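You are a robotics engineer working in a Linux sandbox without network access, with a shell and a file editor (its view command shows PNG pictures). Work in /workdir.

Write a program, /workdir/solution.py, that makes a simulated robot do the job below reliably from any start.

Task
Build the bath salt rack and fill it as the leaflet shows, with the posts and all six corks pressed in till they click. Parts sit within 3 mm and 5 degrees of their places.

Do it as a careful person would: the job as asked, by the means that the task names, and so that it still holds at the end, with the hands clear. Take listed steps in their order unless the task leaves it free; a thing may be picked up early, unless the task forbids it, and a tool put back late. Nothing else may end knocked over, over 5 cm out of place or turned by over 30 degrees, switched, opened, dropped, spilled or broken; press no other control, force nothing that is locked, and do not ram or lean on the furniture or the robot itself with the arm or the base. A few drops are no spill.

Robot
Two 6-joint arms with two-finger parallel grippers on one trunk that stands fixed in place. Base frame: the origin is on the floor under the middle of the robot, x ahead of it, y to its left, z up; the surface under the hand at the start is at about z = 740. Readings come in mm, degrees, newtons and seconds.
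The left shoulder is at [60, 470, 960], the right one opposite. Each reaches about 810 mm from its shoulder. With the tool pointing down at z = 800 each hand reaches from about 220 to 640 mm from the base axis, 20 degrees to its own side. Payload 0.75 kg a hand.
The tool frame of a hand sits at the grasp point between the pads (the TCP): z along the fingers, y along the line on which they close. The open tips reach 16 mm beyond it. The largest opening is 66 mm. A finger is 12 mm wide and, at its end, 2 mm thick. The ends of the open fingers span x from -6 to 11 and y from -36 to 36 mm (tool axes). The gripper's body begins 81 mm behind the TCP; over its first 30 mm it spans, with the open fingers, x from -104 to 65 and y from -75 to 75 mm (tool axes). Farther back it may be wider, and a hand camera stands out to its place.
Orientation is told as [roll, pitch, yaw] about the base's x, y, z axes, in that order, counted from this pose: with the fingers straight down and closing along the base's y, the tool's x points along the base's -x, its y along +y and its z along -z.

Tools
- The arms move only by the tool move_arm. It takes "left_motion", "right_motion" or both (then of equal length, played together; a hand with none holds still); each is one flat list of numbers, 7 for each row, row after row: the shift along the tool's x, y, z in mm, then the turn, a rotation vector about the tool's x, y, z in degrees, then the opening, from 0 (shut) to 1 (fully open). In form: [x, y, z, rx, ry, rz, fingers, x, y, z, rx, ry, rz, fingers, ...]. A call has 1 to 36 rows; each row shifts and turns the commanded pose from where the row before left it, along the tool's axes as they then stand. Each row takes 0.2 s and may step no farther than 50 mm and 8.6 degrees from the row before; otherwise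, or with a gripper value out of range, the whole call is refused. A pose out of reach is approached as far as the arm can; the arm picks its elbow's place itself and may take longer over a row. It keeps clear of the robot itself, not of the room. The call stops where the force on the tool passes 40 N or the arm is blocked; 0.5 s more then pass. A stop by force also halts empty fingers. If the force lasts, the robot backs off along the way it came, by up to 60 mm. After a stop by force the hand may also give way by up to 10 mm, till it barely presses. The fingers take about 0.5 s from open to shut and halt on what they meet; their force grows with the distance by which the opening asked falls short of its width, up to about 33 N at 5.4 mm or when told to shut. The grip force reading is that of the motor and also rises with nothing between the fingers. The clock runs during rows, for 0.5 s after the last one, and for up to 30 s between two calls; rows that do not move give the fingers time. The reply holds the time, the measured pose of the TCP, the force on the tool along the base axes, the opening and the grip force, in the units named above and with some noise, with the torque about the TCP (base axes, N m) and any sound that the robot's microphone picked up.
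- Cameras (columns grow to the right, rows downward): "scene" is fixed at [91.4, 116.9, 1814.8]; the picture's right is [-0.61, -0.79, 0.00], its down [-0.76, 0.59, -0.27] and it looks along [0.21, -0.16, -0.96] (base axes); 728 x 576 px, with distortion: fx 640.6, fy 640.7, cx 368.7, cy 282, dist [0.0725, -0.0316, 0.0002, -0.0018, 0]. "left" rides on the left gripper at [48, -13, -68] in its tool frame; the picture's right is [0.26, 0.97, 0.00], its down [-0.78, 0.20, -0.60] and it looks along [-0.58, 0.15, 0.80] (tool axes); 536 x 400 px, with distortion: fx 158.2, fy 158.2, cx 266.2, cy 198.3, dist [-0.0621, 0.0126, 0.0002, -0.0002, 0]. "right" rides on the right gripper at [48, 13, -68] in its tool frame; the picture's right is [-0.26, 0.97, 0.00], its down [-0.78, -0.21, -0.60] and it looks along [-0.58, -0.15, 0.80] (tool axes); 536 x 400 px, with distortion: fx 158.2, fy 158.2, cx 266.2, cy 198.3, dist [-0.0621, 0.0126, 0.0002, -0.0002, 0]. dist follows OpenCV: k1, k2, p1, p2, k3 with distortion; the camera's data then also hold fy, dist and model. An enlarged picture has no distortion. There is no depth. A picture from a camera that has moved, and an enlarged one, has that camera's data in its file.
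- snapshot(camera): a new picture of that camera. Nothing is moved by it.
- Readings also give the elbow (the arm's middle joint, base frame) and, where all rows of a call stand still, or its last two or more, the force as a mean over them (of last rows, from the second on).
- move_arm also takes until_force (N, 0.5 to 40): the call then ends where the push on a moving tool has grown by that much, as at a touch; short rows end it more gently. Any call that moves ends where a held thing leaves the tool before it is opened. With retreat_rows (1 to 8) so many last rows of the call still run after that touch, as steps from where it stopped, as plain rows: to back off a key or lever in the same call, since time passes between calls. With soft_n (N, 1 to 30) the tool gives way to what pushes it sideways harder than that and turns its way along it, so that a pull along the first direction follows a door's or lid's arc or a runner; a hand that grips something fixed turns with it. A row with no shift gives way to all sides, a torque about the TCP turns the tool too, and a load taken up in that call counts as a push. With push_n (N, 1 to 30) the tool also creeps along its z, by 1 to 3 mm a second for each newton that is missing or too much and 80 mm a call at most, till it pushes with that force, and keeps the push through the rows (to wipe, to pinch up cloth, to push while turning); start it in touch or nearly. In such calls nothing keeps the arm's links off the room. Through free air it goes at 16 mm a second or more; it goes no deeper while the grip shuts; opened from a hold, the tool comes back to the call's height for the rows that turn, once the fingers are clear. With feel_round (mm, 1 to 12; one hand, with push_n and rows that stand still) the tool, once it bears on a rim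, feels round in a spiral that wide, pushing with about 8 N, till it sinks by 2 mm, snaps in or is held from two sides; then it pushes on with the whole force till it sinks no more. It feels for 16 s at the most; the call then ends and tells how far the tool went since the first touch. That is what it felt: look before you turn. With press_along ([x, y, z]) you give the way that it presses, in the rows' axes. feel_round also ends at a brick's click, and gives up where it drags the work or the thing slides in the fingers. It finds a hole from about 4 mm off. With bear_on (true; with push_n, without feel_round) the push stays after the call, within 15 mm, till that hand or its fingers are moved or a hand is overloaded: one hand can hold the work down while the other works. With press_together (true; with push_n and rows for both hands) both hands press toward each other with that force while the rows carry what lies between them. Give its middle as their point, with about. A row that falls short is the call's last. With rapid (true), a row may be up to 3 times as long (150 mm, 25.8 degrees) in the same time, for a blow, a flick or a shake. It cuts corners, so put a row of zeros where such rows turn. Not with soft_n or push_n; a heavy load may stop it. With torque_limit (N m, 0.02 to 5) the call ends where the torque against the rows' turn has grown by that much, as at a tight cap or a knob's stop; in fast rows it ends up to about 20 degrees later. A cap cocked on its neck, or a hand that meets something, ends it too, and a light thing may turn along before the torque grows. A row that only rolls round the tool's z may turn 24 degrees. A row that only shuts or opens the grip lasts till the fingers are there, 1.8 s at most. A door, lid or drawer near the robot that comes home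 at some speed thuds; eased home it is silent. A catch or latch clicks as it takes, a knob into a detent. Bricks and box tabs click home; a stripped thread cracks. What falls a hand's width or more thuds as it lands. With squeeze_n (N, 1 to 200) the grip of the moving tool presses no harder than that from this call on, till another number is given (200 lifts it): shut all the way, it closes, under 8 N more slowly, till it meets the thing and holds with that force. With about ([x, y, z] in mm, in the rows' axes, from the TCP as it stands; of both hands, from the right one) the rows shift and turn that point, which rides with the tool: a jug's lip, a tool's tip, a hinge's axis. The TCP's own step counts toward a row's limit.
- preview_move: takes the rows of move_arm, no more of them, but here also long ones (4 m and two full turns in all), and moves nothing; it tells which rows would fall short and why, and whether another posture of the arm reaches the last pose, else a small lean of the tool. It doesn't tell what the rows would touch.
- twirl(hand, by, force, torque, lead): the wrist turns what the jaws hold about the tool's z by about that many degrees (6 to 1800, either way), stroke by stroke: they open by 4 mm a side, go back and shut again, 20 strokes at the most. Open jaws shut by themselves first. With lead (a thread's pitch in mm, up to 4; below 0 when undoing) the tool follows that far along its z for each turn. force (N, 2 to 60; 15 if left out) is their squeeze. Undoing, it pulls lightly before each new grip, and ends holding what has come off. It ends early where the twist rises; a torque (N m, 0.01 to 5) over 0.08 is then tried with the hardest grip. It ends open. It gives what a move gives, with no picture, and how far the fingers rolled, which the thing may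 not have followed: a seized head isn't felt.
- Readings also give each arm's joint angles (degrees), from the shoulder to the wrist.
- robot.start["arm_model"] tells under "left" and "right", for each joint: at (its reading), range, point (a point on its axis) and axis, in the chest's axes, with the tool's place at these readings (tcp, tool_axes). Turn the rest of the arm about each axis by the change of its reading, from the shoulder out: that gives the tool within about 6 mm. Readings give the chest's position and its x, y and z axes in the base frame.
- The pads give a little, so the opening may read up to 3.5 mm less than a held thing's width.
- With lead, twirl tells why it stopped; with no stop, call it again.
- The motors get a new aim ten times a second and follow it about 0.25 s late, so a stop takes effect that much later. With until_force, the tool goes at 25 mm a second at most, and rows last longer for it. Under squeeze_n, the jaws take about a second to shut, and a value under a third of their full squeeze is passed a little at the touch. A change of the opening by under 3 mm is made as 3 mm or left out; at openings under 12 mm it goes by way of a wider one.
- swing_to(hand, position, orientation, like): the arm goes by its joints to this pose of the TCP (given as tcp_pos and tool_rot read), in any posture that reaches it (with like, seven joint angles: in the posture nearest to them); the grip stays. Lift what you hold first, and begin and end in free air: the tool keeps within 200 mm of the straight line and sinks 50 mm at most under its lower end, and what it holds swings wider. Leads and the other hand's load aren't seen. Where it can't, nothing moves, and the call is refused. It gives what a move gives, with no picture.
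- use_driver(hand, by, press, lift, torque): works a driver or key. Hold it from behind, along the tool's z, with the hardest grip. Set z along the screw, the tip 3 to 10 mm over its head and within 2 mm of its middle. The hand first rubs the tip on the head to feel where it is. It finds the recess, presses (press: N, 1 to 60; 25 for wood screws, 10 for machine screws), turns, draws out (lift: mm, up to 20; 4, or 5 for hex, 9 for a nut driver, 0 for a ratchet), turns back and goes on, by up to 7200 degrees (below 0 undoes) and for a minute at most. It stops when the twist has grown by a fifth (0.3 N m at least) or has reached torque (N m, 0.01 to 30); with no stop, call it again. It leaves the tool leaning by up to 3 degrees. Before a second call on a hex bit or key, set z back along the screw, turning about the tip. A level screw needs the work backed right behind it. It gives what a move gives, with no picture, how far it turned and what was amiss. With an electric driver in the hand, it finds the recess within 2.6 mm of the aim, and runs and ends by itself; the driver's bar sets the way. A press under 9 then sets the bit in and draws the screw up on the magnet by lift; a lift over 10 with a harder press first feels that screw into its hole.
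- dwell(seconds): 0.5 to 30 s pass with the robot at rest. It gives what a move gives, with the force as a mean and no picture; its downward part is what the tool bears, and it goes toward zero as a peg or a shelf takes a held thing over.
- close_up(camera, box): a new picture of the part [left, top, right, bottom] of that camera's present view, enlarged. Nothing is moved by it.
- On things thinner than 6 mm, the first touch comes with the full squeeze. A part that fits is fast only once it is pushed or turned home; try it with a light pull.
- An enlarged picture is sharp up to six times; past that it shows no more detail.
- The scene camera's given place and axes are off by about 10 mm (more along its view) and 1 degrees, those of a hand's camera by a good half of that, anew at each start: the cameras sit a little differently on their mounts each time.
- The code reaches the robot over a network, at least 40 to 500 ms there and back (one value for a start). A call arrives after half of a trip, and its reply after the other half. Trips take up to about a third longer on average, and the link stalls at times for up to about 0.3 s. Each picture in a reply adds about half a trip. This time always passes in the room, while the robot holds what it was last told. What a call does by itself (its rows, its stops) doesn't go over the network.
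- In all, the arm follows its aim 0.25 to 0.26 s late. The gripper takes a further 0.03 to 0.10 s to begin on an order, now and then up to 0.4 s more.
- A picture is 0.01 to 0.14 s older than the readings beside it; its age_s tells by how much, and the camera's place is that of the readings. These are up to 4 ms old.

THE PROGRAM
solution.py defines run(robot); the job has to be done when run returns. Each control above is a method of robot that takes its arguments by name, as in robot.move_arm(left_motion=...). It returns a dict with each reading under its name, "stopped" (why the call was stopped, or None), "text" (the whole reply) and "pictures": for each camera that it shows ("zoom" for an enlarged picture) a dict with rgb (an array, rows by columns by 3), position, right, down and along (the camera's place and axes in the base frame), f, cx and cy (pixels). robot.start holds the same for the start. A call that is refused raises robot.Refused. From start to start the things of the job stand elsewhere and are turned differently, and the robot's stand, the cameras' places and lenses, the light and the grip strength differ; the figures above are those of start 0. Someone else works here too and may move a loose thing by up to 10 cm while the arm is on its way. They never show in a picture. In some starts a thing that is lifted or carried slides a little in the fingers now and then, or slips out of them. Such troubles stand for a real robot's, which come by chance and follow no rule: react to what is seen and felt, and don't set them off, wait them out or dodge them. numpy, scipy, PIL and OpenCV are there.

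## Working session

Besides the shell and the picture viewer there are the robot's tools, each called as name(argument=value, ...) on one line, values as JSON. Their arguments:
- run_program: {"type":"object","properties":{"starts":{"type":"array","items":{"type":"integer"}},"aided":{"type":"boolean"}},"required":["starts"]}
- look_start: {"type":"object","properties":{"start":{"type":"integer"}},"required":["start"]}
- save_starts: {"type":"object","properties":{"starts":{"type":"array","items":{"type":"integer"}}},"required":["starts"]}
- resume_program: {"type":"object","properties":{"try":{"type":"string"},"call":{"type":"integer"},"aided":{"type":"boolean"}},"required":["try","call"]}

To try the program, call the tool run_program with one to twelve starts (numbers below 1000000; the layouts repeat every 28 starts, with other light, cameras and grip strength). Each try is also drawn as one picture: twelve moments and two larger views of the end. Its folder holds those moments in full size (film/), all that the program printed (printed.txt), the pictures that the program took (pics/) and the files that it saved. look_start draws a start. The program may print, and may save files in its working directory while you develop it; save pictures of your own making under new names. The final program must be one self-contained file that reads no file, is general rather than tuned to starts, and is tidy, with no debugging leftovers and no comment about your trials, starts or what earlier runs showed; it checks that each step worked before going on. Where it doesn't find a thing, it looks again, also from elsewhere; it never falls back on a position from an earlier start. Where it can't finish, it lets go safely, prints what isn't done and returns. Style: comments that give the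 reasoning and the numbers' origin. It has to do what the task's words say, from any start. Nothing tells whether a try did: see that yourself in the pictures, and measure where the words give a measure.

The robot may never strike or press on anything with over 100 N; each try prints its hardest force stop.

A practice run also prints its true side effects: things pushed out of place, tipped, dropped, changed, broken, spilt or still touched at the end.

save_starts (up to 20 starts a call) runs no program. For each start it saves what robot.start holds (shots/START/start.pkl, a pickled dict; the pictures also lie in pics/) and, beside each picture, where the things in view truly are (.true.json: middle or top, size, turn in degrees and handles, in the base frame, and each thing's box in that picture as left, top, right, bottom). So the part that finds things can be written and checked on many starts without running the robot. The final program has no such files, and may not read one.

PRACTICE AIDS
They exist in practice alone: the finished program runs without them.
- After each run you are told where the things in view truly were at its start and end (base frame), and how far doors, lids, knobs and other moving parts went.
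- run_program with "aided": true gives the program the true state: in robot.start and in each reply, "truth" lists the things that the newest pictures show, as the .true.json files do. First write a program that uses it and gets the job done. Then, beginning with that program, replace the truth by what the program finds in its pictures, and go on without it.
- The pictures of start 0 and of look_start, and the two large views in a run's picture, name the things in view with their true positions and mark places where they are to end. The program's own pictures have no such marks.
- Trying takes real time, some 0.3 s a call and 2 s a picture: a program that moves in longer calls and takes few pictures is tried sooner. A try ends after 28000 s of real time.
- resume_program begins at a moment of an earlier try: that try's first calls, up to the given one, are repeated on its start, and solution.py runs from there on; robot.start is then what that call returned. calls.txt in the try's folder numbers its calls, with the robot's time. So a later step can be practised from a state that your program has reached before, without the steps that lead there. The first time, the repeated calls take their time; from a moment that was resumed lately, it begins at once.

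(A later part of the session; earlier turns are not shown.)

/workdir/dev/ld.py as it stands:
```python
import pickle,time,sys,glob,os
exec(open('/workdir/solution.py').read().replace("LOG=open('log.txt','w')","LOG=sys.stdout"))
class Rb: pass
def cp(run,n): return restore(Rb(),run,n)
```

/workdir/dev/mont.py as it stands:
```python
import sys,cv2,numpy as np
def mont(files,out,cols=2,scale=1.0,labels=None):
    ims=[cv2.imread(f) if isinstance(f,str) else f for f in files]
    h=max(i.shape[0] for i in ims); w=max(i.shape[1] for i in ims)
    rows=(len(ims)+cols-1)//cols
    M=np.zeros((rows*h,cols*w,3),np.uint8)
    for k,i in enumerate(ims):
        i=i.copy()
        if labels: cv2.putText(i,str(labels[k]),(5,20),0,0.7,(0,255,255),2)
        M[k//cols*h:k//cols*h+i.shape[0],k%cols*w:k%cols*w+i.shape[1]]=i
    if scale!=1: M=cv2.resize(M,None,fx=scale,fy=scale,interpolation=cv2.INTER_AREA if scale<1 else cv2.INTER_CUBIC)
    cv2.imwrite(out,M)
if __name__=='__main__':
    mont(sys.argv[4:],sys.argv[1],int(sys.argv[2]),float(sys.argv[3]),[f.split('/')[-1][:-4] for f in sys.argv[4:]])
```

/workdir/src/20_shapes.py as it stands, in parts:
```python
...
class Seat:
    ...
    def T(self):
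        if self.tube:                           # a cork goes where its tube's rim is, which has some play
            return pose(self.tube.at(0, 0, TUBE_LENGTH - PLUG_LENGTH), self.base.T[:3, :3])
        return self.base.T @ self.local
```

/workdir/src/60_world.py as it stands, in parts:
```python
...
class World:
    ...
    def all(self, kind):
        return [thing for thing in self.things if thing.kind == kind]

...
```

run_program(starts=[85,88,90,91,93,95,96,99,100,101,102,103])

```text
start 85: the program ran to its end; ended at 1288 s after 674 calls; force stops 0; side effects: none; picture: runs/027_start85/film.png
truly, at the start (base frame, mm): salt rack foot middle [421.0, -59.0, 750.0], turned -91.0 degrees; rack rail middle [437.0, -355.0, 764.0], turned -90.0 degrees; salt tube middle [400.0, 253.0, 802.0], turned -89.0 degrees; salt tube middle [311.0, 171.0, 802.0], turned -89.0 degrees; salt tube middle [308.0, 331.0, 802.0], turned -89.0 degrees; salt tube middle [401.0, 173.0, 802.0], turned -89.0 degrees; salt tube middle [310.0, 251.0, 802.0], turned -89.0 degrees; salt tube middle [398.0, 333.0, 802.0], turned -89.0 degrees; rack post middle [300.0, -445.0, 792.0], turned -90.0 degrees; rack post middle [360.0, -445.0, 792.0], turned -90.0 degrees; tube cork middle [257.0, -419.0, 752.0], turned 53.0 degrees; tube cork middle [255.0, -343.0, 752.0], turned -15.0 degrees; tube cork middle [300.0, -375.0, 762.0], turned -90.0 degrees; tube cork middle [256.0, -233.0, 752.0], turned 64.0 degrees; tube cork middle [335.0, -191.0, 752.0], turned 21.0 degrees; tube cork middle [360.0, -375.0, 762.0], turned -90.0 degrees
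truly, at the end (base frame, mm): salt rack foot middle [278.0, -52.0, 750.0], turned -90.0 degrees; rack rail middle [278.0, -53.0, 820.0], turned -90.0 degrees; salt tube middle [277.0, 38.0, 807.0], turned 163.0 degrees; salt tube middle [278.0, 2.0, 807.0], turned 165.0 degrees; salt tube middle [278.0, -34.0, 807.0], turned 165.0 degrees; salt tube middle [278.0, -70.0, 807.0], turned 168.0 degrees; salt tube middle [279.0, -106.0, 808.0], turned -171.0 degrees; salt tube middle [279.0, -142.0, 808.0], turned -83.0 degrees; rack post middle [277.0, 68.0, 791.0], turned 61.0 degrees; rack post middle [279.0, -172.0, 791.0], turned -176.0 degrees; tube cork middle [279.0, -106.0, 864.0], turned 29.0 degrees; tube cork middle [278.0, 2.0, 864.0], turned -120.0 degrees; tube cork middle [278.0, -34.0, 864.0], turned -179.0 degrees; tube cork middle [277.0, 38.0, 864.0], turned -27.0 degrees; tube cork middle [279.0, -142.0, 864.0], turned -66.0 degrees; tube cork middle [278.0, -70.0, 864.0], turned -149.0 degrees
The rack is built and filled.

start 88: the program ran to its end; ended at 1493 s after 820 calls; force stops 0; side effects: none; picture: runs/027_start88/film.png
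truly, at the start (base frame, mm): salt rack foot middle [446.0, -1.0, 750.0], turned -83.0 degrees; rack rail middle [487.0, -305.0, 764.0], turned -90.0 degrees; salt tube middle [458.0, 298.0, 802.0], turned -91.0 degrees; salt tube middle [366.0, 220.0, 802.0], turned -91.0 degrees; salt tube middle [370.0, 380.0, 802.0], turned -91.0 degrees; salt tube middle [456.0, 218.0, 802.0], turned -91.0 degrees; salt tube middle [368.0, 300.0, 802.0], turned -91.0 degrees; salt tube middle [460.0, 378.0, 802.0], turned -91.0 degrees; rack post middle [350.0, -395.0, 792.0], turned -90.0 degrees; rack post middle [410.0, -395.0, 792.0], turned -90.0 degrees; tube cork middle [306.0, -201.0, 752.0], turned 3.0 degrees; tube cork middle [357.0, -143.0, 753.0], turned 179.0 degrees; tube cork middle [350.0, -325.0, 762.0], turned -90.0 degrees; tube cork middle [410.0, -205.0, 762.0], turned -90.0 degrees; tube cork middle [304.0, -311.0, 752.0], turned -29.0 degrees; tube cork middle [410.0, -325.0, 762.0], turned -90.0 degrees
truly, at the end (base frame, mm): salt rack foot middle [327.0, -23.0, 750.0], turned -91.0 degrees; rack rail middle [327.0, -24.0, 820.0], turned -91.0 degrees; salt tube middle [329.0, 67.0, 807.0], turned 164.0 degrees; salt tube middle [327.0, 31.0, 807.0], turned -176.0 degrees; salt tube middle [326.0, -5.0, 807.0], turned 158.0 degrees; salt tube middle [327.0, -41.0, 807.0], turned 168.0 degrees; salt tube middle [326.0, -77.0, 807.0], turned -166.0 degrees; salt tube middle [326.0, -112.0, 808.0], turned 165.0 degrees; rack post middle [329.0, 97.0, 791.0], turned -130.0 degrees; rack post middle [324.0, -143.0, 791.0], turned -60.0 degrees; tube cork middle [329.0, 67.0, 864.0], turned -13.0 degrees; tube cork middle [326.0, -113.0, 864.0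], turned -110.0 degrees; tube cork middle [327.0, -41.0, 864.0], turned -156.0 degrees; tube cork middle [327.0, 31.0, 864.0], turned -25.0 degrees; tube cork middle [326.0, -5.0, 864.0], turned -30.0 degrees; tube cork middle [326.0, -77.0, 864.0], turned 45.0 degrees
The rack is built and filled.

start 90: the program ran to its end; ended at 1022 s after 493 calls; force stops 0; side effects: none; picture: runs/027_start90/film.png
truly, at the start (base frame, mm): salt rack foot middle [370.0, -94.0, 750.0], turned -115.0 degrees; rack rail middle [435.0, -413.0, 764.0], turned -90.0 degrees; salt tube middle [404.0, 193.0, 802.0], turned -90.0 degrees; salt tube middle [314.0, 113.0, 802.0], turned -90.0 degrees; salt tube middle [314.0, 273.0, 802.0], turned -90.0 degrees; salt tube middle [404.0, 113.0, 802.0], turned -90.0 degrees; salt tube middle [314.0, 193.0, 802.0], turned -90.0 degrees; salt tube middle [404.0, 273.0, 802.0], turned -90.0 degrees; rack post middle [298.0, -504.0, 792.0], turned -90.0 degrees; rack post middle [358.0, -504.0, 792.0], turned -90.0 degrees; tube cork middle [297.0, -314.0, 762.0], turned -90.0 degrees; tube cork middle [297.0, -374.0, 762.0], turned -90.0 degrees; tube cork middle [254.0, -470.0, 752.0], turned 58.0 degrees; tube cork middle [357.0, -314.0, 762.0], turned -90.0 degrees; tube cork middle [357.0, -374.0, 762.0], turned -90.0 degrees; tube cork middle [358.0, -434.0, 762.0], turned -90.0 degrees
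truly, at the end (base frame, mm): salt rack foot middle [275.0, -93.0, 750.0], turned -90.0 degrees; rack rail middle [275.0, -93.0, 820.0], turned -90.0 degrees; salt tube middle [275.0, -2.0, 807.0], turned 168.0 degrees; salt tube middle [276.0, -38.0, 807.0], turned 165.0 degrees; salt tube middle [275.0, -75.0, 807.0], turned 160.0 degrees; salt tube middle [275.0, -110.0, 807.0], turned -166.0 degrees; salt tube middle [276.0, -146.0, 807.0], turned -163.0 degrees; salt tube middle [275.0, -182.0, 808.0], turned 138.0 degrees; rack post middle [275.0, 27.0, 791.0], turned -90.0 degrees; rack post middle [276.0, -213.0, 791.0], turned -33.0 degrees; tube cork middle [276.0, -38.0, 864.0], turned 154.0 degrees; tube cork middle [275.0, -110.0, 864.0], turned -107.0 degrees; tube cork middle [275.0, -182.0, 864.0], turned 4.0 degrees; tube cork middle [275.0, -2.0, 864.0], turned -170.0 degrees; tube cork middle [275.0, -75.0, 864.0], turned -50.0 degrees; tube cork middle [276.0, -146.0, 864.0], turned -134.0 degrees
The rack is built and filled.

start 91: the program ran to its end; ended at 1385 s after 655 calls; force stops 0; side effects: none; picture: runs/027_start91/film.png
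truly, at the start (base frame, mm): salt rack foot middle [446.0, -8.0, 750.0], turned -94.0 degrees; rack rail middle [480.0, -315.0, 764.0], turned -93.0 degrees; salt tube middle [463.0, 306.0, 802.0], turned -91.0 degrees; salt tube middle [372.0, 228.0, 802.0], turned -91.0 degrees; salt tube middle [375.0, 387.0, 802.0], turned -91.0 degrees; salt tube middle [462.0, 226.0, 802.0], turned -91.0 degrees; salt tube middle [373.0, 308.0, 802.0], turned -91.0 degrees; salt tube middle [465.0, 386.0, 802.0], turned -91.0 degrees; rack post middle [339.0, -398.0, 792.0], turned -93.0 degrees; rack post middle [399.0, -401.0, 792.0], turned -93.0 degrees; tube cork middle [305.0, -200.0, 752.0], turned 1.0 degrees; tube cork middle [339.0, -145.0, 752.0], turned -176.0 degrees; tube cork middle [342.0, -328.0, 762.0], turned -93.0 degrees; tube cork middle [379.0, -223.0, 761.0], turned 72.0 degrees; tube cork middle [405.0, -271.0, 762.0], turned -93.0 degrees; tube cork middle [402.0, -331.0, 762.0], turned -93.0 degrees
truly, at the end (base frame, mm): salt rack foot middle [328.0, -21.0, 750.0], turned -90.0 degrees; rack rail middle [329.0, -22.0, 820.0], turned -90.0 degrees; salt tube middle [328.0, 68.0, 807.0], turned 166.0 degrees; salt tube middle [329.0, 33.0, 807.0], turned 159.0 degrees; salt tube middle [328.0, -3.0, 807.0], turned 150.0 degrees; salt tube middle [329.0, -39.0, 807.0], turned 169.0 degrees; salt tube middle [328.0, -75.0, 807.0], turned 172.0 degrees; salt tube middle [328.0, -111.0, 808.0], turned -77.0 degrees; rack post middle [329.0, 99.0, 791.0], turned -114.0 degrees; rack post middle [327.0, -141.0, 791.0], turned -31.0 degrees; tube cork middle [328.0, 68.0, 864.0], turned -47.0 degrees; tube cork middle [328.0, -111.0, 864.0],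 turned -136.0 degrees; tube cork middle [329.0, -39.0, 864.0], turned -168.0 degrees; tube cork middle [329.0, 33.0, 864.0], turned 132.0 degrees; tube cork middle [328.0, -3.0, 865.0], turned -2.0 degrees; tube cork middle [328.0, -75.0, 864.0], turned 169.0 degrees
The rack is built and filled.

start 93: the program ran to its end; ended at 2023 s after 667 calls; force stops 0; side effects: none; picture: runs/027_start93/film.png
truly, at the start (base frame, mm): salt rack foot middle [468.0, 80.0, 750.0], turned -83.0 degrees; rack rail middle [522.0, -204.0, 764.0], turned -89.0 degrees; salt tube middle [504.0, 395.0, 802.0], turned -89.0 degrees; salt tube middle [415.0, 313.0, 802.0], turned -89.0 degrees; salt tube middle [412.0, 472.0, 802.0], turned -89.0 degrees; salt tube middle [505.0, 315.0, 802.0], turned -89.0 degrees; salt tube middle [414.0, 393.0, 802.0], turned -89.0 degrees; salt tube middle [502.0, 475.0, 802.0], turned -89.0 degrees; rack post middle [387.0, -297.0, 792.0], turned -89.0 degrees; rack post middle [447.0, -296.0, 792.0], turned -89.0 degrees; tube cork middle [371.0, -61.0, 752.0], turned -54.0 degrees; tube cork middle [385.0, -167.0, 762.0], turned -89.0 degrees; tube cork middle [386.0, -227.0, 762.0], turned -89.0 degrees; tube cork middle [412.0, -120.0, 761.0], turned -75.0 degrees; tube cork middle [445.0, -166.0, 762.0], turned -89.0 degrees; tube cork middle [446.0, -226.0, 762.0], turned -89.0 degrees
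truly, at the end (base frame, mm): salt rack foot middle [373.0, 69.0, 750.0], turned -90.0 degrees; rack rail middle [373.0, 68.0, 820.0], turned -90.0 degrees; salt tube middle [374.0, 159.0, 807.0], turned 151.0 degrees; salt tube middle [374.0, 123.0, 807.0], turned 150.0 degrees; salt tube middle [374.0, 86.0, 807.0], turned 154.0 degrees; salt tube middle [374.0, 51.0, 807.0], turned 165.0 degrees; salt tube middle [373.0, 15.0, 807.0], turned 151.0 degrees; salt tube middle [374.0, -21.0, 808.0], turned 145.0 degrees; rack post middle [373.0, 189.0, 791.0], turned -144.0 degrees; rack post middle [373.0, -51.0, 791.0], turned -91.0 degrees; tube cork middle [375.0, -18.0, 869.0], turned 32.0 degrees; tube cork middle [374.0, 86.0, 864.0], turned -145.0 degrees; tube cork middle [373.0, 15.0, 864.0], turned -165.0 degrees; tube cork middle [374.0, 159.0, 864.0], turned -22.0 degrees; tube cork middle [374.0, 123.0, 864.0], turned -155.0 degrees; tube cork middle [374.0, 51.0, 864.0], turned -137.0 degrees
Stopped: there is no cork to be had.
Not done: cork of the purple tube

start 95: the program ran to its end; ended at 1188 s after 592 calls; force stops 0; side effects: none; picture: runs/027_start95/film.png
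truly, at the start (base frame, mm): salt rack foot middle [537.0, -9.0, 750.0], turned -81.0 degrees; rack rail middle [587.0, -305.0, 764.0], turned -90.0 degrees; salt tube middle [565.0, 285.0, 802.0], turned -90.0 degrees; salt tube middle [475.0, 205.0, 802.0], turned -90.0 degrees; salt tube middle [475.0, 365.0, 802.0], turned -90.0 degrees; salt tube middle [565.0, 205.0, 802.0], turned -90.0 degrees; salt tube middle [475.0, 285.0, 802.0], turned -90.0 degrees; salt tube middle [565.0, 365.0, 802.0], turned -90.0 degrees; rack post middle [450.0, -395.0, 792.0], turned -90.0 degrees; rack post middle [510.0, -395.0, 792.0], turned -90.0 degrees; tube cork middle [444.0, -137.0, 752.0], turned 104.0 degrees; tube cork middle [404.0, -265.0, 752.0], turned -81.0 degrees; tube cork middle [450.0, -325.0, 762.0], turned -90.0 degrees; tube cork middle [510.0, -205.0, 762.0], turned -90.0 degrees; tube cork middle [510.0, -265.0, 762.0], turned -90.0 degrees; tube cork middle [510.0, -325.0, 762.0], turned -90.0 degrees
truly, at the end (base frame, mm): salt rack foot middle [423.0, -25.0, 750.0], turned -90.0 degrees; rack rail middle [424.0, -25.0, 820.0], turned 90.0 degrees; salt tube middle [423.0, 66.0, 807.0], turned -166.0 degrees; salt tube middle [424.0, 29.0, 807.0], turned -172.0 degrees; salt tube middle [423.0, -7.0, 807.0], turned 177.0 degrees; salt tube middle [423.0, -42.0, 807.0], turned -165.0 degrees; salt tube middle [423.0, -78.0, 807.0], turned -169.0 degrees; salt tube middle [424.0, -114.0, 808.0], turned 142.0 degrees; rack post middle [423.0, 95.0, 791.0], turned 10.0 degrees; rack post middle [423.0, -145.0, 791.0], turned -88.0 degrees; tube cork middle [424.0, -114.0, 864.0], turned 76.0 degrees; tube cork middle [423.0, 29.0, 864.0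], turned 36.0 degrees; tube cork middle [423.0, -42.0, 864.0], turned 16.0 degrees; tube cork middle [423.0, 66.0, 864.0], turned 179.0 degrees; tube cork middle [423.0, -7.0, 864.0], turned -36.0 degrees; tube cork middle [423.0, -78.0, 864.0], turned 16.0 degrees
The rack is built and filled.

start 96: the program ran to its end; ended at 1611 s after 844 calls; force stops 0; side effects: none; picture: runs/027_start96/film.png
truly, at the start (base frame, mm): salt rack foot middle [554.0, 38.0, 750.0], turned -94.0 degrees; rack rail middle [587.0, -255.0, 764.0], turned -90.0 degrees; salt tube middle [565.0, 335.0, 802.0], turned -90.0 degrees; salt tube middle [475.0, 255.0, 802.0], turned -90.0 degrees; salt tube middle [475.0, 415.0, 802.0], turned -90.0 degrees; salt tube middle [565.0, 255.0, 802.0], turned -90.0 degrees; salt tube middle [475.0, 335.0, 802.0], turned -90.0 degrees; salt tube middle [565.0, 415.0, 802.0], turned -90.0 degrees; rack post middle [450.0, -345.0, 792.0], turned -90.0 degrees; rack post middle [510.0, -345.0, 792.0], turned -90.0 degrees; tube cork middle [510.0, -155.0, 762.0], turned 93.0 degrees; tube cork middle [481.0, -259.0, 761.0], turned -107.0 degrees; tube cork middle [409.0, -328.0, 752.0], turned 164.0 degrees; tube cork middle [466.0, -105.0, 752.0], turned -118.0 degrees; tube cork middle [510.0, -215.0, 762.0], turned -90.0 degrees; tube cork middle [409.0, -188.0, 752.0], turned 171.0 degrees
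truly, at the end (base frame, mm): salt rack foot middle [419.0, 23.0, 750.0], turned -89.0 degrees; rack rail middle [420.0, 23.0, 820.0], turned -89.0 degrees; salt tube middle [417.0, 114.0, 807.0], turned -165.0 degrees; salt tube middle [418.0, 78.0, 807.0], turned -163.0 degrees; salt tube middle [419.0, 42.0, 807.0], turned 151.0 degrees; salt tube middle [420.0, 5.0, 807.0], turned -164.0 degrees; salt tube middle [421.0, -31.0, 807.0], turned 168.0 degrees; salt tube middle [422.0, -67.0, 807.0], turned -86.0 degrees; rack post middle [417.0, 143.0, 791.0], turned -146.0 degrees; rack post middle [422.0, -97.0, 791.0], turned -58.0 degrees; tube cork middle [417.0, 114.0, 864.0], turned 58.0 degrees; tube cork middle [420.0, 5.0, 864.0], turned -169.0 degrees; tube cork middle [421.0, -31.0, 864.0], turned -72.0 degrees; tube cork middle [422.0, -67.0, 864.0], turned -56.0 degrees; tube cork middle [419.0, 42.0, 864.0], turned -167.0 degrees; tube cork middle [418.0, 78.0, 864.0], turned -132.0 degrees
The rack is built and filled.

start 99: the program ran to its end; ended at 1754 s after 867 calls; force stops 0; side effects: none; picture: runs/027_start99/film.png
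truly, at the start (base frame, mm): salt rack foot middle [442.0, 98.0, 750.0], turned 65.0 degrees; rack rail middle [537.0, -205.0, 764.0], turned -90.0 degrees; salt tube middle [498.0, 406.0, 802.0], turned -89.0 degrees; salt tube middle [409.0, 325.0, 802.0], turned -89.0 degrees; salt tube middle [407.0, 485.0, 802.0], turned -89.0 degrees; salt tube middle [499.0, 326.0, 802.0], turned -89.0 degrees; salt tube middle [408.0, 405.0, 802.0], turned -89.0 degrees; salt tube middle [497.0, 486.0, 802.0], turned -89.0 degrees; rack post middle [400.0, -295.0, 792.0], turned -90.0 degrees; rack post middle [460.0, -295.0, 792.0], turned -90.0 degrees; tube cork middle [400.0, -105.0, 762.0], turned -90.0 degrees; tube cork middle [358.0, -136.0, 752.0], turned -179.0 degrees; tube cork middle [400.0, -225.0, 762.0], turned -90.0 degrees; tube cork middle [358.0, -277.0, 752.0], turned -158.0 degrees; tube cork middle [356.0, -78.0, 752.0], turned -108.0 degrees; tube cork middle [460.0, -225.0, 762.0], turned -90.0 degrees
truly, at the end (base frame, mm): salt rack foot middle [367.0, 69.0, 750.0], turned 90.0 degrees; rack rail middle [367.0, 68.0, 820.0], turned -91.0 degrees; salt tube middle [366.0, -20.0, 808.0], turned 134.0 degrees; salt tube middle [366.0, 15.0, 807.0], turned 106.0 degrees; salt tube middle [368.0, 51.0, 807.0], turned 105.0 degrees; salt tube middle [367.0, 87.0, 807.0], turned 165.0 degrees; salt tube middle [368.0, 123.0, 807.0], turned 105.0 degrees; salt tube middle [369.0, 159.0, 807.0], turned 105.0 degrees; rack post middle [368.0, 189.0, 791.0], turned -147.0 degrees; rack post middle [366.0, -51.0, 791.0], turned 164.0 degrees; tube cork middle [369.0, 159.0, 864.0], turned -171.0 degrees; tube cork middle [368.0, 123.0, 864.0],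 turned -126.0 degrees; tube cork middle [368.0, 51.0, 864.0], turned 0.0 degrees; tube cork middle [366.0, 15.0, 864.0], turned 178.0 degrees; tube cork middle [366.0, -21.0, 864.0], turned 31.0 degrees; tube cork middle [367.0, 87.0, 864.0], turned 165.0 degrees
The rack is built and filled.

start 100: the program ran to its end; ended at 1004 s after 531 calls; force stops 0; side effects: none; picture: runs/027_start100/film.png
truly, at the start (base frame, mm): salt rack foot middle [449.0, -114.0, 750.0], turned 81.0 degrees; rack rail middle [537.0, -405.0, 764.0], turned -90.0 degrees; salt tube middle [515.0, 185.0, 802.0], turned -90.0 degrees; salt tube middle [425.0, 105.0, 802.0], turned -90.0 degrees; salt tube middle [425.0, 265.0, 802.0], turned -90.0 degrees; salt tube middle [515.0, 105.0, 802.0], turned -90.0 degrees; salt tube middle [425.0, 185.0, 802.0], turned -90.0 degrees; salt tube middle [515.0, 265.0, 802.0], turned -90.0 degrees; rack post middle [400.0, -495.0, 792.0], turned -90.0 degrees; rack post middle [460.0, -495.0, 792.0], turned -90.0 degrees; tube cork middle [400.0, -305.0, 762.0], turned -90.0 degrees; tube cork middle [358.0, -375.0, 752.0], turned -157.0 degrees; tube cork middle [400.0, -425.0, 762.0], turned -90.0 degrees; tube cork middle [460.0, -305.0, 762.0], turned -90.0 degrees; tube cork middle [460.0, -365.0, 762.0], turned -90.0 degrees; tube cork middle [354.0, -465.0, 752.0], turned -130.0 degrees
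truly, at the end (base frame, mm): salt rack foot middle [367.0, -94.0, 750.0], turned 89.0 degrees; rack rail middle [367.0, -93.0, 820.0], turned -92.0 degrees; salt tube middle [365.0, -184.0, 807.0], turned -169.0 degrees; salt tube middle [365.0, -147.0, 807.0], turned -173.0 degrees; salt tube middle [367.0, -111.0, 807.0], turned -165.0 degrees; salt tube middle [368.0, -75.0, 807.0], turned -148.0 degrees; salt tube middle [368.0, -39.0, 807.0], turned -151.0 degrees; salt tube middle [369.0, -3.0, 807.0], turned 156.0 degrees; rack post middle [370.0, 26.0, 791.0], turned -125.0 degrees; rack post middle [364.0, -214.0, 791.0], turned -171.0 degrees; tube cork middle [369.0, -3.0, 864.0], turned 164.0 degrees; tube cork middle [367.0, -111.0, 864.0], turned 169.0 degrees; tube cork middle [365.0, -147.0, 864.0], turned 47.0 degrees; tube cork middle [368.0, -40.0, 864.0], turned 24.0 degrees; tube cork middle [368.0, -75.0, 864.0], turned -31.0 degrees; tube cork middle [365.0, -184.0, 864.0], turned 22.0 degrees
The rack is built and filled.

start 101: the program ran to its end; ended at 1657 s after 811 calls; force stops 0; side effects: none; picture: runs/027_start101/film.png
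truly, at the start (base frame, mm): salt rack foot middle [483.0, 32.0, 750.0], turned -86.0 degrees; rack rail middle [537.0, -255.0, 764.0], turned -90.0 degrees; salt tube middle [503.0, 317.0, 802.0], turned -90.0 degrees; salt tube middle [413.0, 237.0, 802.0], turned -90.0 degrees; salt tube middle [413.0, 397.0, 802.0], turned -90.0 degrees; salt tube middle [503.0, 237.0, 802.0], turned -90.0 degrees; salt tube middle [413.0, 317.0, 802.0], turned -90.0 degrees; salt tube middle [503.0, 397.0, 802.0], turned -90.0 degrees; rack post middle [400.0, -345.0, 792.0], turned -90.0 degrees; rack post middle [460.0, -345.0, 792.0], turned -90.0 degrees; tube cork middle [360.0, -317.0, 752.0], turned -180.0 degrees; tube cork middle [381.0, -106.0, 752.0], turned 126.0 degrees; tube cork middle [400.0, -275.0, 762.0], turned -90.0 degrees; tube cork middle [356.0, -269.0, 752.0], turned -151.0 degrees; tube cork middle [429.0, -179.0, 761.0], turned 15.0 degrees; tube cork middle [460.0, -275.0, 762.0], turned -90.0 degrees
truly, at the end (base frame, mm): salt rack foot middle [374.0, 24.0, 750.0], turned -90.0 degrees; rack rail middle [374.0, 23.0, 820.0], turned -90.0 degrees; salt tube middle [375.0, 114.0, 807.0], turned 139.0 degrees; salt tube middle [375.0, 78.0, 807.0], turned 165.0 degrees; salt tube middle [374.0, 42.0, 807.0], turned 148.0 degrees; salt tube middle [375.0, 6.0, 807.0], turned -179.0 degrees; salt tube middle [374.0, -30.0, 807.0], turned 159.0 degrees; salt tube middle [375.0, -66.0, 808.0], turned 166.0 degrees; rack post middle [374.0, 144.0, 791.0], turned 57.0 degrees; rack post middle [374.0, -96.0, 791.0], turned -89.0 degrees; tube cork middle [374.0, -30.0, 864.0], turned 152.0 degrees; tube cork middle [375.0, -66.0, 864.0], turned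 172.0 degrees; tube cork middle [375.0, 6.0, 864.0], turned -2.0 degrees; tube cork middle [375.0, 78.0, 864.0], turned -10.0 degrees; tube cork middle [375.0, 114.0, 864.0], turned -105.0 degrees; tube cork middle [374.0, 42.0, 864.0], turned 138.0 degrees
The rack is built and filled.

start 102: the program ran to its end; ended at 1037 s after 454 calls; force stops 0; side effects: salt cork2 on the floor; picture: runs/027_start102/film.png
truly, at the start (base frame, mm): salt rack foot middle [503.0, 36.0, 750.0], turned -91.0 degrees; rack rail middle [537.0, -255.0, 764.0], turned -90.0 degrees; salt tube middle [503.0, 325.0, 802.0], turned -92.0 degrees; salt tube middle [410.0, 248.0, 802.0], turned -92.0 degrees; salt tube middle [417.0, 408.0, 802.0], turned -92.0 degrees; salt tube middle [500.0, 245.0, 802.0], turned -92.0 degrees; salt tube middle [413.0, 328.0, 802.0], turned -92.0 degrees; salt tube middle [507.0, 405.0, 802.0], turned -92.0 degrees; rack post middle [400.0, -345.0, 792.0], turned -90.0 degrees; rack post middle [460.0, -345.0, 792.0], turned -90.0 degrees; tube cork middle [400.0, -155.0, 762.0], turned -90.0 degrees; tube cork middle [360.0, -110.0, 752.0], turned 34.0 degrees; tube cork middle [344.0, -244.0, 753.0], turned -108.0 degrees; tube cork middle [460.0, -155.0, 762.0], turned -90.0 degrees; tube cork middle [417.0, -110.0, 752.0], turned -55.0 degrees; tube cork middle [460.0, -275.0, 762.0], turned -90.0 degrees
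truly, at the end (base frame, mm): salt rack foot middle [368.0, 40.0, 750.0], turned -91.0 degrees; rack rail middle [368.0, 40.0, 820.0], turned -92.0 degrees; salt tube middle [369.0, 131.0, 807.0], turned 163.0 degrees; salt tube middle [370.0, 94.0, 807.0], turned 163.0 degrees; salt tube middle [369.0, 58.0, 808.0], turned 149.0 degrees; salt tube middle [367.0, 23.0, 807.0], turned 178.0 degrees; salt tube middle [366.0, -14.0, 807.0], turned 148.0 degrees; salt tube middle [366.0, -51.0, 807.0], turned 160.0 degrees; rack post middle [371.0, 160.0, 791.0], turned 34.0 degrees; rack post middle [365.0, -80.0, 791.0], turned -75.0 degrees; tube cork middle [374.0, -166.0, 762.0], turned -77.0 degrees; tube cork middle [400.0, -454.0, 752.0], turned -5.0 degrees; tube cork middle [435.0, -169.0, 762.0], turned -93.0 degrees; tube cork middle [471.0, -453.0, 752.0], turned 99.0 degrees; tube cork middle [429.0, -289.0, 762.0], turned -86.0 degrees; salt tube board middle [458.0, 327.0, 757.0], turned -92.0 degrees
Stopped: the right hand rests on something.
Not done: cork of the red tube, cork of the orange tube, cork of the yellow tube, cork of the green tube, cork of the blue tube, cork of the purple tube

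start 103: the program ran to its end; ended at 243 s after 103 calls; force stops 0; side effects: none; picture: runs/027_start103/film.png
truly, at the start (base frame, mm): salt rack foot middle [471.0, -65.0, 750.0], turned -92.0 degrees; rack rail middle [487.0, -355.0, 764.0], turned -90.0 degrees; salt tube middle [447.0, 223.0, 802.0], turned -88.0 degrees; salt tube middle [359.0, 140.0, 802.0], turned -88.0 degrees; salt tube middle [355.0, 300.0, 802.0], turned -88.0 degrees; salt tube middle [449.0, 143.0, 802.0], turned -88.0 degrees; salt tube middle [357.0, 220.0, 802.0], turned -88.0 degrees; salt tube middle [445.0, 303.0, 802.0], turned -88.0 degrees; rack post middle [350.0, -445.0, 792.0], turned -90.0 degrees; rack post middle [410.0, -445.0, 792.0], turned -90.0 degrees; tube cork middle [292.0, -251.0, 753.0], turned -93.0 degrees; tube cork middle [308.0, -373.0, 752.0], turned -68.0 degrees; tube cork middle [315.0, -187.0, 752.0], turned 111.0 degrees; tube cork middle [410.0, -255.0, 762.0], turned -90.0 degrees; tube cork middle [410.0, -315.0, 762.0], turned -90.0 degrees; tube cork middle [310.0, -423.0, 752.0], turned 172.0 degrees
truly, at the end (base frame, mm): salt rack foot middle [471.0, -65.0, 750.0], turned -92.0 degrees; rack rail middle [487.0, -355.0, 764.0], turned -90.0 degrees; salt tube middle [447.0, 223.0, 802.0], turned -88.0 degrees; salt tube middle [359.0, 140.0, 802.0], turned -88.0 degrees; salt tube middle [355.0, 300.0, 802.0], turned -88.0 degrees; salt tube middle [449.0, 143.0, 802.0], turned -88.0 degrees; salt tube middle [357.0, 220.0, 802.0], turned -88.0 degrees; salt tube middle [445.0, 303.0, 802.0], turned -88.0 degrees; rack post middle [350.0, -445.0, 792.0], turned -90.0 degrees; rack post middle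 [410.0, -445.0, 792.0], turned -90.0 degrees; tube cork middle [292.0, -251.0, 753.0], turned -93.0 degrees; tube cork middle [308.0, -373.0, 752.0], turned -68.0 degrees; tube cork middle [350.0, -552.0, 752.0], turned 109.0 degrees; tube cork middle [410.0, -255.0, 762.0], turned -90.0 degrees; tube cork middle [410.0, -315.0, 762.0], turned -90.0 degrees; tube cork middle [310.0, -423.0, 752.0], turned 172.0 degrees
Stopped: the right hand rests on something.
Not done: left post, right post, rail, red tube, cork of the red tube, orange tube, cork of the orange tube, yellow tube, cork of the yellow tube, green tube, cork of the green tube, blue tube, cork of the blue tube, purple tube, cork of the purple tube
```

```bash
cd /workdir; for s in 85 88 90 91 93 95 96 99 100 101 102 103; do echo "== $s"; grep -E "TROUBLE|DROPPED|left the tool" runs/027_start$s/log.txt | cut -c1-130; done; cat L
```

```text
== 85
[365] TROUBLE the cork does not find its hole
[391] TROUBLE the cork does not find its hole
[414] TROUBLE the cork does not find its hole
[553] TROUBLE the cork does not find its hole
[642] TROUBLE the cork does not find its hole
== 88
[399] TROUBLE the cork does not find its hole
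[427] TROUBLE the cork does not find its hole
[527] TROUBLE the cork does not find its hole
[550] TROUBLE the cork does not find its hole
[573] TROUBLE the cork does not find its hole
[596] TROUBLE the cork does not find its hole
[705] TROUBLE the cork does not find its hole
[773] TROUBLE the cork does not find its hole
[797] TROUBLE the cork does not find its hole
== 90
[402] TROUBLE the cork does not find its hole
== 91
[348] TROUBLE the cork is not where it was
[504] TROUBLE the cork does not find its hole
[622] TROUBLE the cork does not find its hole
== 93
[410] TROUBLE the cork does not find its hole
[473] TROUBLE the cork is not seen in the fingers
[495] TROUBLE the cork is not where it was
[561] TROUBLE there is no cork to be had
[594] TROUBLE there is no cork to be had
[627] TROUBLE there is no cork to be had
[666] TROUBLE there is no cork to be had
== 95
[138]       ROBOT: stopped in row 8 (right hand): the held thing left the tool; the commanded pose is now the measured one
[138] TROUBLE the right arm stopped: stopped in row 8 (right hand): the held thing left the tool; the commanded pose is now the me
[139] DROPPED rail
[363] TROUBLE the cork does not find its hole
[415] TROUBLE the cork does not find its hole
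[575] TROUBLE the cork does not find its hole
== 96
[138] TROUBLE the post does not find its hole
[422] TROUBLE the cork does not find its hole
[445] TROUBLE the cork does not find its hole
[468] TROUBLE the cork does not find its hole
[495] TROUBLE the cork does not find its hole
[548] TROUBLE the cork does not find its hole
[581] TROUBLE the cork is not where it was
[594] TROUBLE the cork is not where it was
[632] TROUBLE the cork is not where it was
[672] TROUBLE the cork does not find its hole
[696] TROUBLE the cork does not find its hole
[765] TROUBLE the cork does not find its hole
[788] TROUBLE the cork does not find its hole
[811] TROUBLE the cork does not find its hole
== 99
[392] TROUBLE the cork does not find its hole
[449] TROUBLE the cork does not find its hole
[519] TROUBLE the cork does not find its hole
[589] TROUBLE the cork does not find its hole
[612] TROUBLE the cork does not find its hole
[639] TROUBLE the cork does not find its hole
[662] TROUBLE the cork does not find its hole
[734] TROUBLE the cork does not find its hole
[762] TROUBLE the cork does not find its hole
[793] TROUBLE the cork does not find its hole
== 100
[381] TROUBLE the cork does not find its hole
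[404] TROUBLE the cork does not find its hole
[486] TROUBLE the cork does not find its hole
[509] TROUBLE the cork does not find its hole
== 101
[121] TROUBLE the post does not find its hole
[390] TROUBLE the cork does not find its hole
[445] TROUBLE the cork does not find its hole
[472] TROUBLE the cork does not find its hole
[500] TROUBLE the cork does not find its hole
[562] TROUBLE the cork does not find its hole
[651] TROUBLE the cork does not find its hole
[674] TROUBLE the cork does not find its hole
[697] TROUBLE the cork does not find its hole
[751] TROUBLE the cork does not find its hole
[777] TROUBLE the cork does not find its hole
== 102
[353] TROUBLE the right hand rests on something
[359] TROUBLE the right hand rests on something
[365] TROUBLE the right hand rests on something
[372] TROUBLE the right hand rests on something
[387] TROUBLE the cork is not where it was
[452] TROUBLE the right hand rests on something
== 103
[64] TROUBLE the right hand rests on something
[72] TROUBLE the right hand rests on something
[80] TROUBLE the right hand rests on something
[88] TROUBLE the right hand rests on something
[95] TROUBLE the right hand rests on something
[102] TROUBLE the right hand rests on something
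#!/bin/bash
# L run from to [width]
awk -v a=$2 -v b=$3 '{n=substr($1,2)+0} n>=a&&n<=b' runs/$1/log.txt | grep -v "guess" | cut -c1-${4:-200}
```

```bash
cd /workdir && ./L 027_start103 52 103 170 | grep -vE "guess|locate|rival" | head -90
```

```text
[52] FOOT [470.4 -68.2] -1.82 [329.5 -64.9] 846.11 680.19 [167.  348.2 217.   47.2 107.   45.4] [167.1 348.7 217.1  63.2 116.6  45.4] 1
[52]  travel right [ 279.6 -264.5  880.2] 0.0 (80, 0) 22 [ 53.4  -0.7 129.5 -20.4  50.1  94.2] None
[54]  travel right [ 294.4 -271.   880.2] 0.0 (0, 0) 11 [ 42.1  -6.  135.5  -4.1  35.9  12.8] None
[56] EXAMINED 1.98 (array([ 291.7, -254.2,  752.4]), 90.29705270665019, 176.8021757398849)
[56] FOOT [470.4 -68.1] -1.82 [329.2 -65. ] 846.07 680.1 [167.1 348.3 217.1  47.4 107.3  45.4] [167.2 348.8 217.2  63.3 116.7  45.4] 1
[56]  travel right [ 383.9 -572.7  974.4] 0.0 (0, 0) 17 [-17.5  -4.4 111.8   0.9  68.  -14.8] None
[58] plan cork right 2.28 50.0 40.3 -3.22 [ 69.4  25.6 142.8 -94.4  38.6 -14.8]
[58]  travel right [ 274.  -253.4  804.4] 0.0 (0, 40) 26 [ 69.4  14.6 143.8 -81.8  39.  -30.7] None
[61]   refine cork 0.69 61 [0.  0.1 0.  0.  1.3 1.6] [0.3 0.2 0.7 3.  1.8 1.2]
[62]     settle [ -1.2   2.3 -55.5] [0.7 1.4 0.1] [-0.1  0.7 -0.  -1.5 -0.6  1.3]
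[63]     settle [ -1.1   2.4 -55.4] [0.7 1.4 0.1] [-0.4  1.2 -0.2 -2.  -1.1  1.8]
[64] TROUBLE the right hand rests on something
[64] CHECKPOINT trouble
[64] FOOT [470.4 -68.3] -1.82 [328.9 -61.2] 846.4 676.52 [170.6 350.3 220.3  48.  108.   49.4] [171.2 352.8 221.2  66.5 120.5  49.4] 1
[64]  travel right [ 383.9 -572.8  974.4] 0.0 (0, 0) 25 [-17.7  -4.3 111.8   0.8  68.  -14.9] None
[67] plan cork right 3.41 90.0 0.97 -177.02 [ 43.4  21.7 127.3   0.2  32.1  47.3]
[67]  travel right [ 289.  -254.3  805.5] 0.0 (0, 0) 18 [ 43.4  14.  126.6   0.1  40.5  47.5] None
[69]   refine cork 0.81 83 [-0.1 -0.1 -0.1 -0.1 -1.  -1.7] [0.2 0.1 0.6 3.  0.6 0.9]
[70]     settle [  6.9   9.9 -49.7] [1.9 0.8 0.3] [-0.4  1.5  0.7 -0.  -1.4 -0.1]
[71]     settle [  3.7  10.1 -48.7] [1.7 0.7 0.7] [-0.5  2.   0.7  0.5 -1.9 -0.6]
[72] TROUBLE the right hand rests on something
[72] CHECKPOINT trouble
[72] FOOT [470.3 -68.3] -1.81 [328.9 -61.1] 846.33 676.52 [170.5 350.3 220.2  48.  107.9  49.4] [171.2 352.8 221.2  66.4 120.4  49.4] 1
[72]  travel right [ 384.1 -572.7  974.4] 0.0 (0, 0) 18 [-17.6  -4.3 111.8   1.   67.8 -15. ] None
[74] plan cork right 3.76 50.0 39.99 -3.41 [ 69.3  25.4 142.8 -93.7  38.2 -15.4]
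[74]  travel right [ 273.8 -253.4  804.5] 0.0 (0, 0) 24 [ 69.3  14.5 143.7 -81.1  38.8 -31.5] None
[77]   refine cork 0.72 78 [-0.   0.1  0.1  0.   0.4  1. ] [0.2 0.2 0.6 3.  0.8 0.9]
[78]     settle [  6.6  12.5 -52.4] [ 2.7 -1.  -0.2] [-0.4  2.3  0.5 -1.2 -2.2  1.1]
[79]     settle [  6.7  12.7 -52.3] [ 2.7 -1.  -0.2] [-0.6  2.8 -0.  -1.7 -2.7  1.6]
[80] TROUBLE the right hand rests on something
[80] CHECKPOINT trouble
[80] FOOT [470.3 -68.4] -1.82 [328.9 -61.2] 846.51 676.54 [170.5 350.3 220.3  48.  107.9  49.3] [171.2 352.8 221.2  66.4 120.4  49.3] 1
[80]  travel right [ 383.9 -572.8  974.4] 0.0 (0, 0) 25 [-17.7  -4.3 111.9   0.8  67.9 -14.8] None
[83] plan cork right 4.54 90.0 15.11 -93.79 [ 49.7  27.4 117.3 -13.   48.4 -25.7]
[83]  travel right [ 291.8 -249.1  806.5] 0.0 (0, 0) 19 [ 49.7  20.6 116.9 -11.8  55.6 -27.6] None
[85]   refine cork 0.72 63 [ 0.1 -0.1  0.  -0.  -0.2 -1. ] [0.3 0.2 0.7 3.  1.6 1. ]
[86]     settle [  4.5  11.6 -45.8] [1.8 1.  0.9] [-0.3  3.1  0.7  0.4 -3.   0. ]
[87]     settle [  5.5  12.7 -43.6] [2.  0.5 0.7] [-0.4  3.6  0.2  0.7 -3.5 -0.2]
[88] TROUBLE the right hand rests on something
[88] CHECKPOINT trouble
[88] FOOT [470.3 -68.4] -1.81 [328.7 -65.1] 846.58 680.12 [166.9 348.1 216.9  47.1 107.   45.3] [167.1 348.7 217.1  63.1 116.6  45.3] 1
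[88]  travel right [ 383.8 -572.6  974.4] 0.0 (0, 0) 19 [-17.6  -4.4 111.8   1.   68.  -14.9] None
[90] plan cork right 4.6 90.0 0.23 -156.4 [  44.6   21.   128.6   -0.9   31.  -128.9]
[90]  travel right [ 283.3 -253.8  805.6] 0.0 (0, 0) 18 [  44.6   13.2  127.9   -0.9   39.5 -128.9] None
[92]   refine cork 0.72 81 [ 0.2 -0.   0.1  0.   0.8 -0.2] [0.2 0.2 0.6 3.  0.8 1. ]
[93]     settle [  5.9  12.9 -42.7] [2.3 0.6 0.7] [-0.3  3.9  1.1  0.9 -3.8 -0.6]
[94]     settle [  5.   13.9 -40.7] [2.  0.7 0.9] [-0.3  4.4  0.6  1.4 -4.3 -1.1]
[95] TROUBLE the right hand rests on something
[95] CHECKPOINT trouble
[95] FOOT [470.3 -68.4] -1.81 [328.5 -65.2] 846.58 680.06 [166.9 348.2 217.   47.2 107.   45.3] [167.1 348.7 217.1  63.2 116.6  45.3] 1
[95]  travel right [ 383.7 -572.7  974.4] 0.0 (0, 0) 18 [-17.6  -4.3 111.7   0.8  68.2 -14.8] None
[97] plan cork right 4.86 90.0 0.98 -177.37 [ 43.4  21.6 127.3   0.3  32.2  49.2]
[97]  travel right [ 288.9 -254.2  805.7] 0.0 (0, 0) 18 [ 43.4  14.  126.6   0.1  40.5  49.5] None
[99]   refine cork 0.8 77 [-0.2  0.1 -0.2 -0.1 -1.2  0.6] [0.2 0.2 0.6 3.  0.7 0.9]
[100]     settle [ 10.2  15.7 -38. ] [2.4 0.  0.9] [-0.4  4.7  1.1  1.3 -4.6 -0.9]
[101]     settle [  5.9  13.  -38.5] [1.9 0.3 0.9] [-0.5  5.2  0.6  1.8 -5.1 -1.4]
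[102] TROUBLE the right hand rests on something
[102] CHECKPOINT trouble
[102]  travel right [ 260. -500. 1040.] 0.0 (0, 0) 15 [ -7.3 -29.7 121.6  -0.7  88.1  -4.1] None
```

```bash
cd /workdir && ./L 027_start103 58 64 220; sed -n 58,64p runs/027_start103/calls.txt | cut -c1-260; ls runs/027_start103/v | tail -30 | head -14; ./L 027_start102 345 354 200
```

```text
[58]   locate right cork board 0.84 1157 [ 0.7 -0.3 -0.6 -0.   0.1  0.1] [1.6 1.4 1.1 0.3 0.3 0.2]
[58] plan cork right 2.28 50.0 40.3 -3.22 [ 69.4  25.6 142.8 -94.4  38.6 -14.8]
[58]  travel right [ 274.  -253.4  804.4] 0.0 (0, 40) 26 [ 69.4  14.6 143.8 -81.8  39.  -30.7] None
[61]   locate right cork board 0.85 588 [-1.5 -0.6 -0.8 -0.1  0.1 -0.1] [1.4 1.4 1.1 0.3 0.3 0.3]
[61]   refine cork 0.69 61 [0.  0.1 0.  0.  1.3 1.6] [0.3 0.2 0.7 3.  1.8 1.2]
[62]     settle [ -1.2   2.3 -55.5] [0.7 1.4 0.1] [-0.1  0.7 -0.  -1.5 -0.6  1.3]
[63]     settle [ -1.1   2.4 -55.4] [0.7 1.4 0.1] [-0.4  1.2 -0.2 -2.  -1.1  1.8]
[64] TROUBLE the right hand rests on something
[64] CHECKPOINT trouble
[64] FOOT [470.4 -68.3] -1.82 [328.9 -61.2] 846.4 676.52 [170.6 350.3 220.3  48.  108.   49.4] [171.2 352.8 221.2  66.5 120.5  49.4] 1
[64]  travel right [ 383.9 -572.8  974.4] 0.0 (0, 0) 25 [-17.7  -4.3 111.8   0.8  68.  -14.9] None
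58 120.9 s snapshot
59 129.8 s move_arm
60 130.5 s move_arm
61 130.6 s close_up
62 132.3 s move_arm
63 133.1 s move_arm
64 134.3 s move_arm
0036_15_corkboard.jpg
0036_16_cork.jpg
0039_17_corkboard.jpg
0039_18_cork.jpg
0044_19_corkboard.jpg
0044_20_cork.jpg
0046_21_lost.jpg
0047_22_corkboard.jpg
0047_23_cork.jpg
0054_24_corkboard.jpg
0056_25_corkboard.jpg
0056_26_examined.jpg
0058_27_corkboard.jpg
0061_28_corkboard.jpg
[345]   locate right cork board 0.8 650 [-0.  -1.   0.4  0.  -0.1  0.1] [1.1 1.2 1.  0.3 0.3 0.2]
[345]  travel right [ 348.1 -259.6  876.4] 0.0 (0, 0) 11 [ 36.    1.6 127.3  -0.5  35.7  -2.1] None
[347]   locate right cork board 0.88 537 [-0.1  0.2  0.7  0.  -0.  -0. ] [1.  1.  1.  0.2 0.2 0.2]
[347] EXAMINED 1.94 (array([ 345. , -242.3,  751.8]), 90.1044215247648, 162.8977280126861)
[347] plan cork right 3.24 50.0 40.11 -16.24 [ 61.8  29.  130.6 -77.   40.2 -34.6]
[347]  travel right [ 327.9 -237.1  803.9] 0.0 (0, 0) 9 [ 61.8  20.2 131.4 -68.3  42.6 -46.2] None
[349]   locate right cork board 0.82 704 [-1.   0.4 -0.4 -0.2 -0.1 -0.1] [1.1 1.2 1.  0.3 0.3 0.2]
[349]   refine cork 0.69 61 [-0.  -0.1  0.2 -0.1 -0.4 -0.5] [0.4 0.3 0.7 2.9 1.9 1.1]
[350]     settle [  0.1  18.3 -14.3] [-8.8 -1.8 16.1] [ 0.9  0.7  0.4 -1.5  0.9 -0.4]
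[351]     settle [  0.1  18.2 -14.2] [-8.8 -1.8 16.1] [ 1.4  1.2  0.3 -2.   1.2 -0.9]
[352]     settle [  0.2  18.1 -14.2] [-8.8 -1.8 16.1] [ 1.9  1.7  0.3 -2.5  1.6 -1.4]
[353] TROUBLE the right hand rests on something
[353] CHECKPOINT trouble
[353] plan cork right 4.73 50.0 40.48 -16.77 [ 62.3  29.6 130.2 -76.3  41.  -34.3]
[353]  travel right [ 327.6 -236.9  803.9] 0.0 (0, 40) 6 [ 62.3  20.8 131.  -68.   43.4 -45.6] None
```

```bash
cd /workdir && ls runs/027_start103/ runs/027_start103/film; python3 dev/mont.py /tmp/m.png 3 0.62 runs/027_start103/v/0058_27* runs/027_start103/v/0061_28* runs/027_start103/v/0069*board* runs/027_start103/film/0[4578]*; cat > dev/t18.py <<'EOF'
exec(open('/workdir/dev/ld.py').read())
for run,n in (('027_start103',64),('027_start103',72),('027_start102',353)):
    job=cp(run,n);W=job.world;h=W.right
    print(h.T[:3,3],h.reading[:3,3],h.command[:3,3],h.q,h.force,h.errors)
    print(h.link.limits.T)
    print([c.middle for c in W.all('cork')])
EOF
python3 dev/t18.py
```

```text
runs/027_start103/:
calls.txt
cp
film
film.png
log.txt
pics
printed.txt
rec
solution.py
v

runs/027_start103/film:
00_0s.png
01_13s.png
02_36s.png
03_52s.png
04_76s.png
05_88s.png
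06_111s.png
07_130s.png
08_162s.png
09_184s.png
10_227s.png
11_243s.png
[ 271.5 -262.7  882.8] [ 273.2 -257.9  883.6] [ 275.6 -249.4  831.3] [ 70.4  -2.7 143.1 -62.3  47.3 -58.8] [ 1.4 -0.6 -6.1] [-0.3 -0.2  0.1  0.8 -0.3 -3.5 -1.5 -3.3 -0.1  0.   0.1  0.   0.8  0.3  0.6  0.  -0.   0.1]
[[-175. -104.    2. -175. -105. -175.]
 [ 175.   70.  178.  175.  126.  175.]]
[array([ 307.5, -376.3,  751.7]), array([ 349.6, -558.2,  752. ]), array([ 309.8, -426.3,  751.9]), array([ 410.5, -257.7,  761.8]), array([ 410.5, -317.9,  761.9]), array([ 291.5, -254.4,  752.5])]
[ 277.  -274.5  870.8] [ 279.3 -271.7  871. ] [ 284.  -264.2  818.3] [ 45.1   2.1 126.6  -5.4  54.2  55.2] [-0.4 -0.4 -5.1] [-0.3 -0.2  0.1  0.8 -0.3 -3.5 -1.4 -3.3 -0.1  0.   0.1  0.  -0.2 -0.2 -0.1 -0.   0.3 -0. ]
[[-175. -104.    2. -175. -105. -175.]
 [ 175.   70.  178.  175.  126.  175.]]
[array([ 307.7, -376.2,  751.7]), array([ 349.8, -558.1,  752. ]), array([ 310. , -426.2,  751.9]), array([ 410.6, -257.6,  761.8]), array([ 410.6, -317.8,  761.9]), array([ 291.6, -254.4,  752.4])]
[ 324.3 -274.1  800.5] [ 321.8 -275.9  799.6] [ 324.3 -257.1  789.4] [ 53.9  16.6 132.3 -50.8  38.8 -30.9] [ 2.7  4.6 -4.4] [ 0.3 -0.5  0.1 -0.3  0.4  3.9  2.5  1.7 -0.7 -0.1  0.3  0.   0.9 -0.2  0.3  0.2  0.1  0.1]
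[[-175. -104.    2. -175. -105. -175.]
 [ 175.   70.  178.  175.  126.  175.]]
[array([ 401.8, -452.3,  751.9]), array([ 472.4, -450.5,  752.1]), array([ 460.8, -273.3,  761.8]), array([ 460.6, -152.5,  761.7]), array([ 400.2, -152.4,  761.7]), array([ 344.7, -242.2,  752. ])]
```

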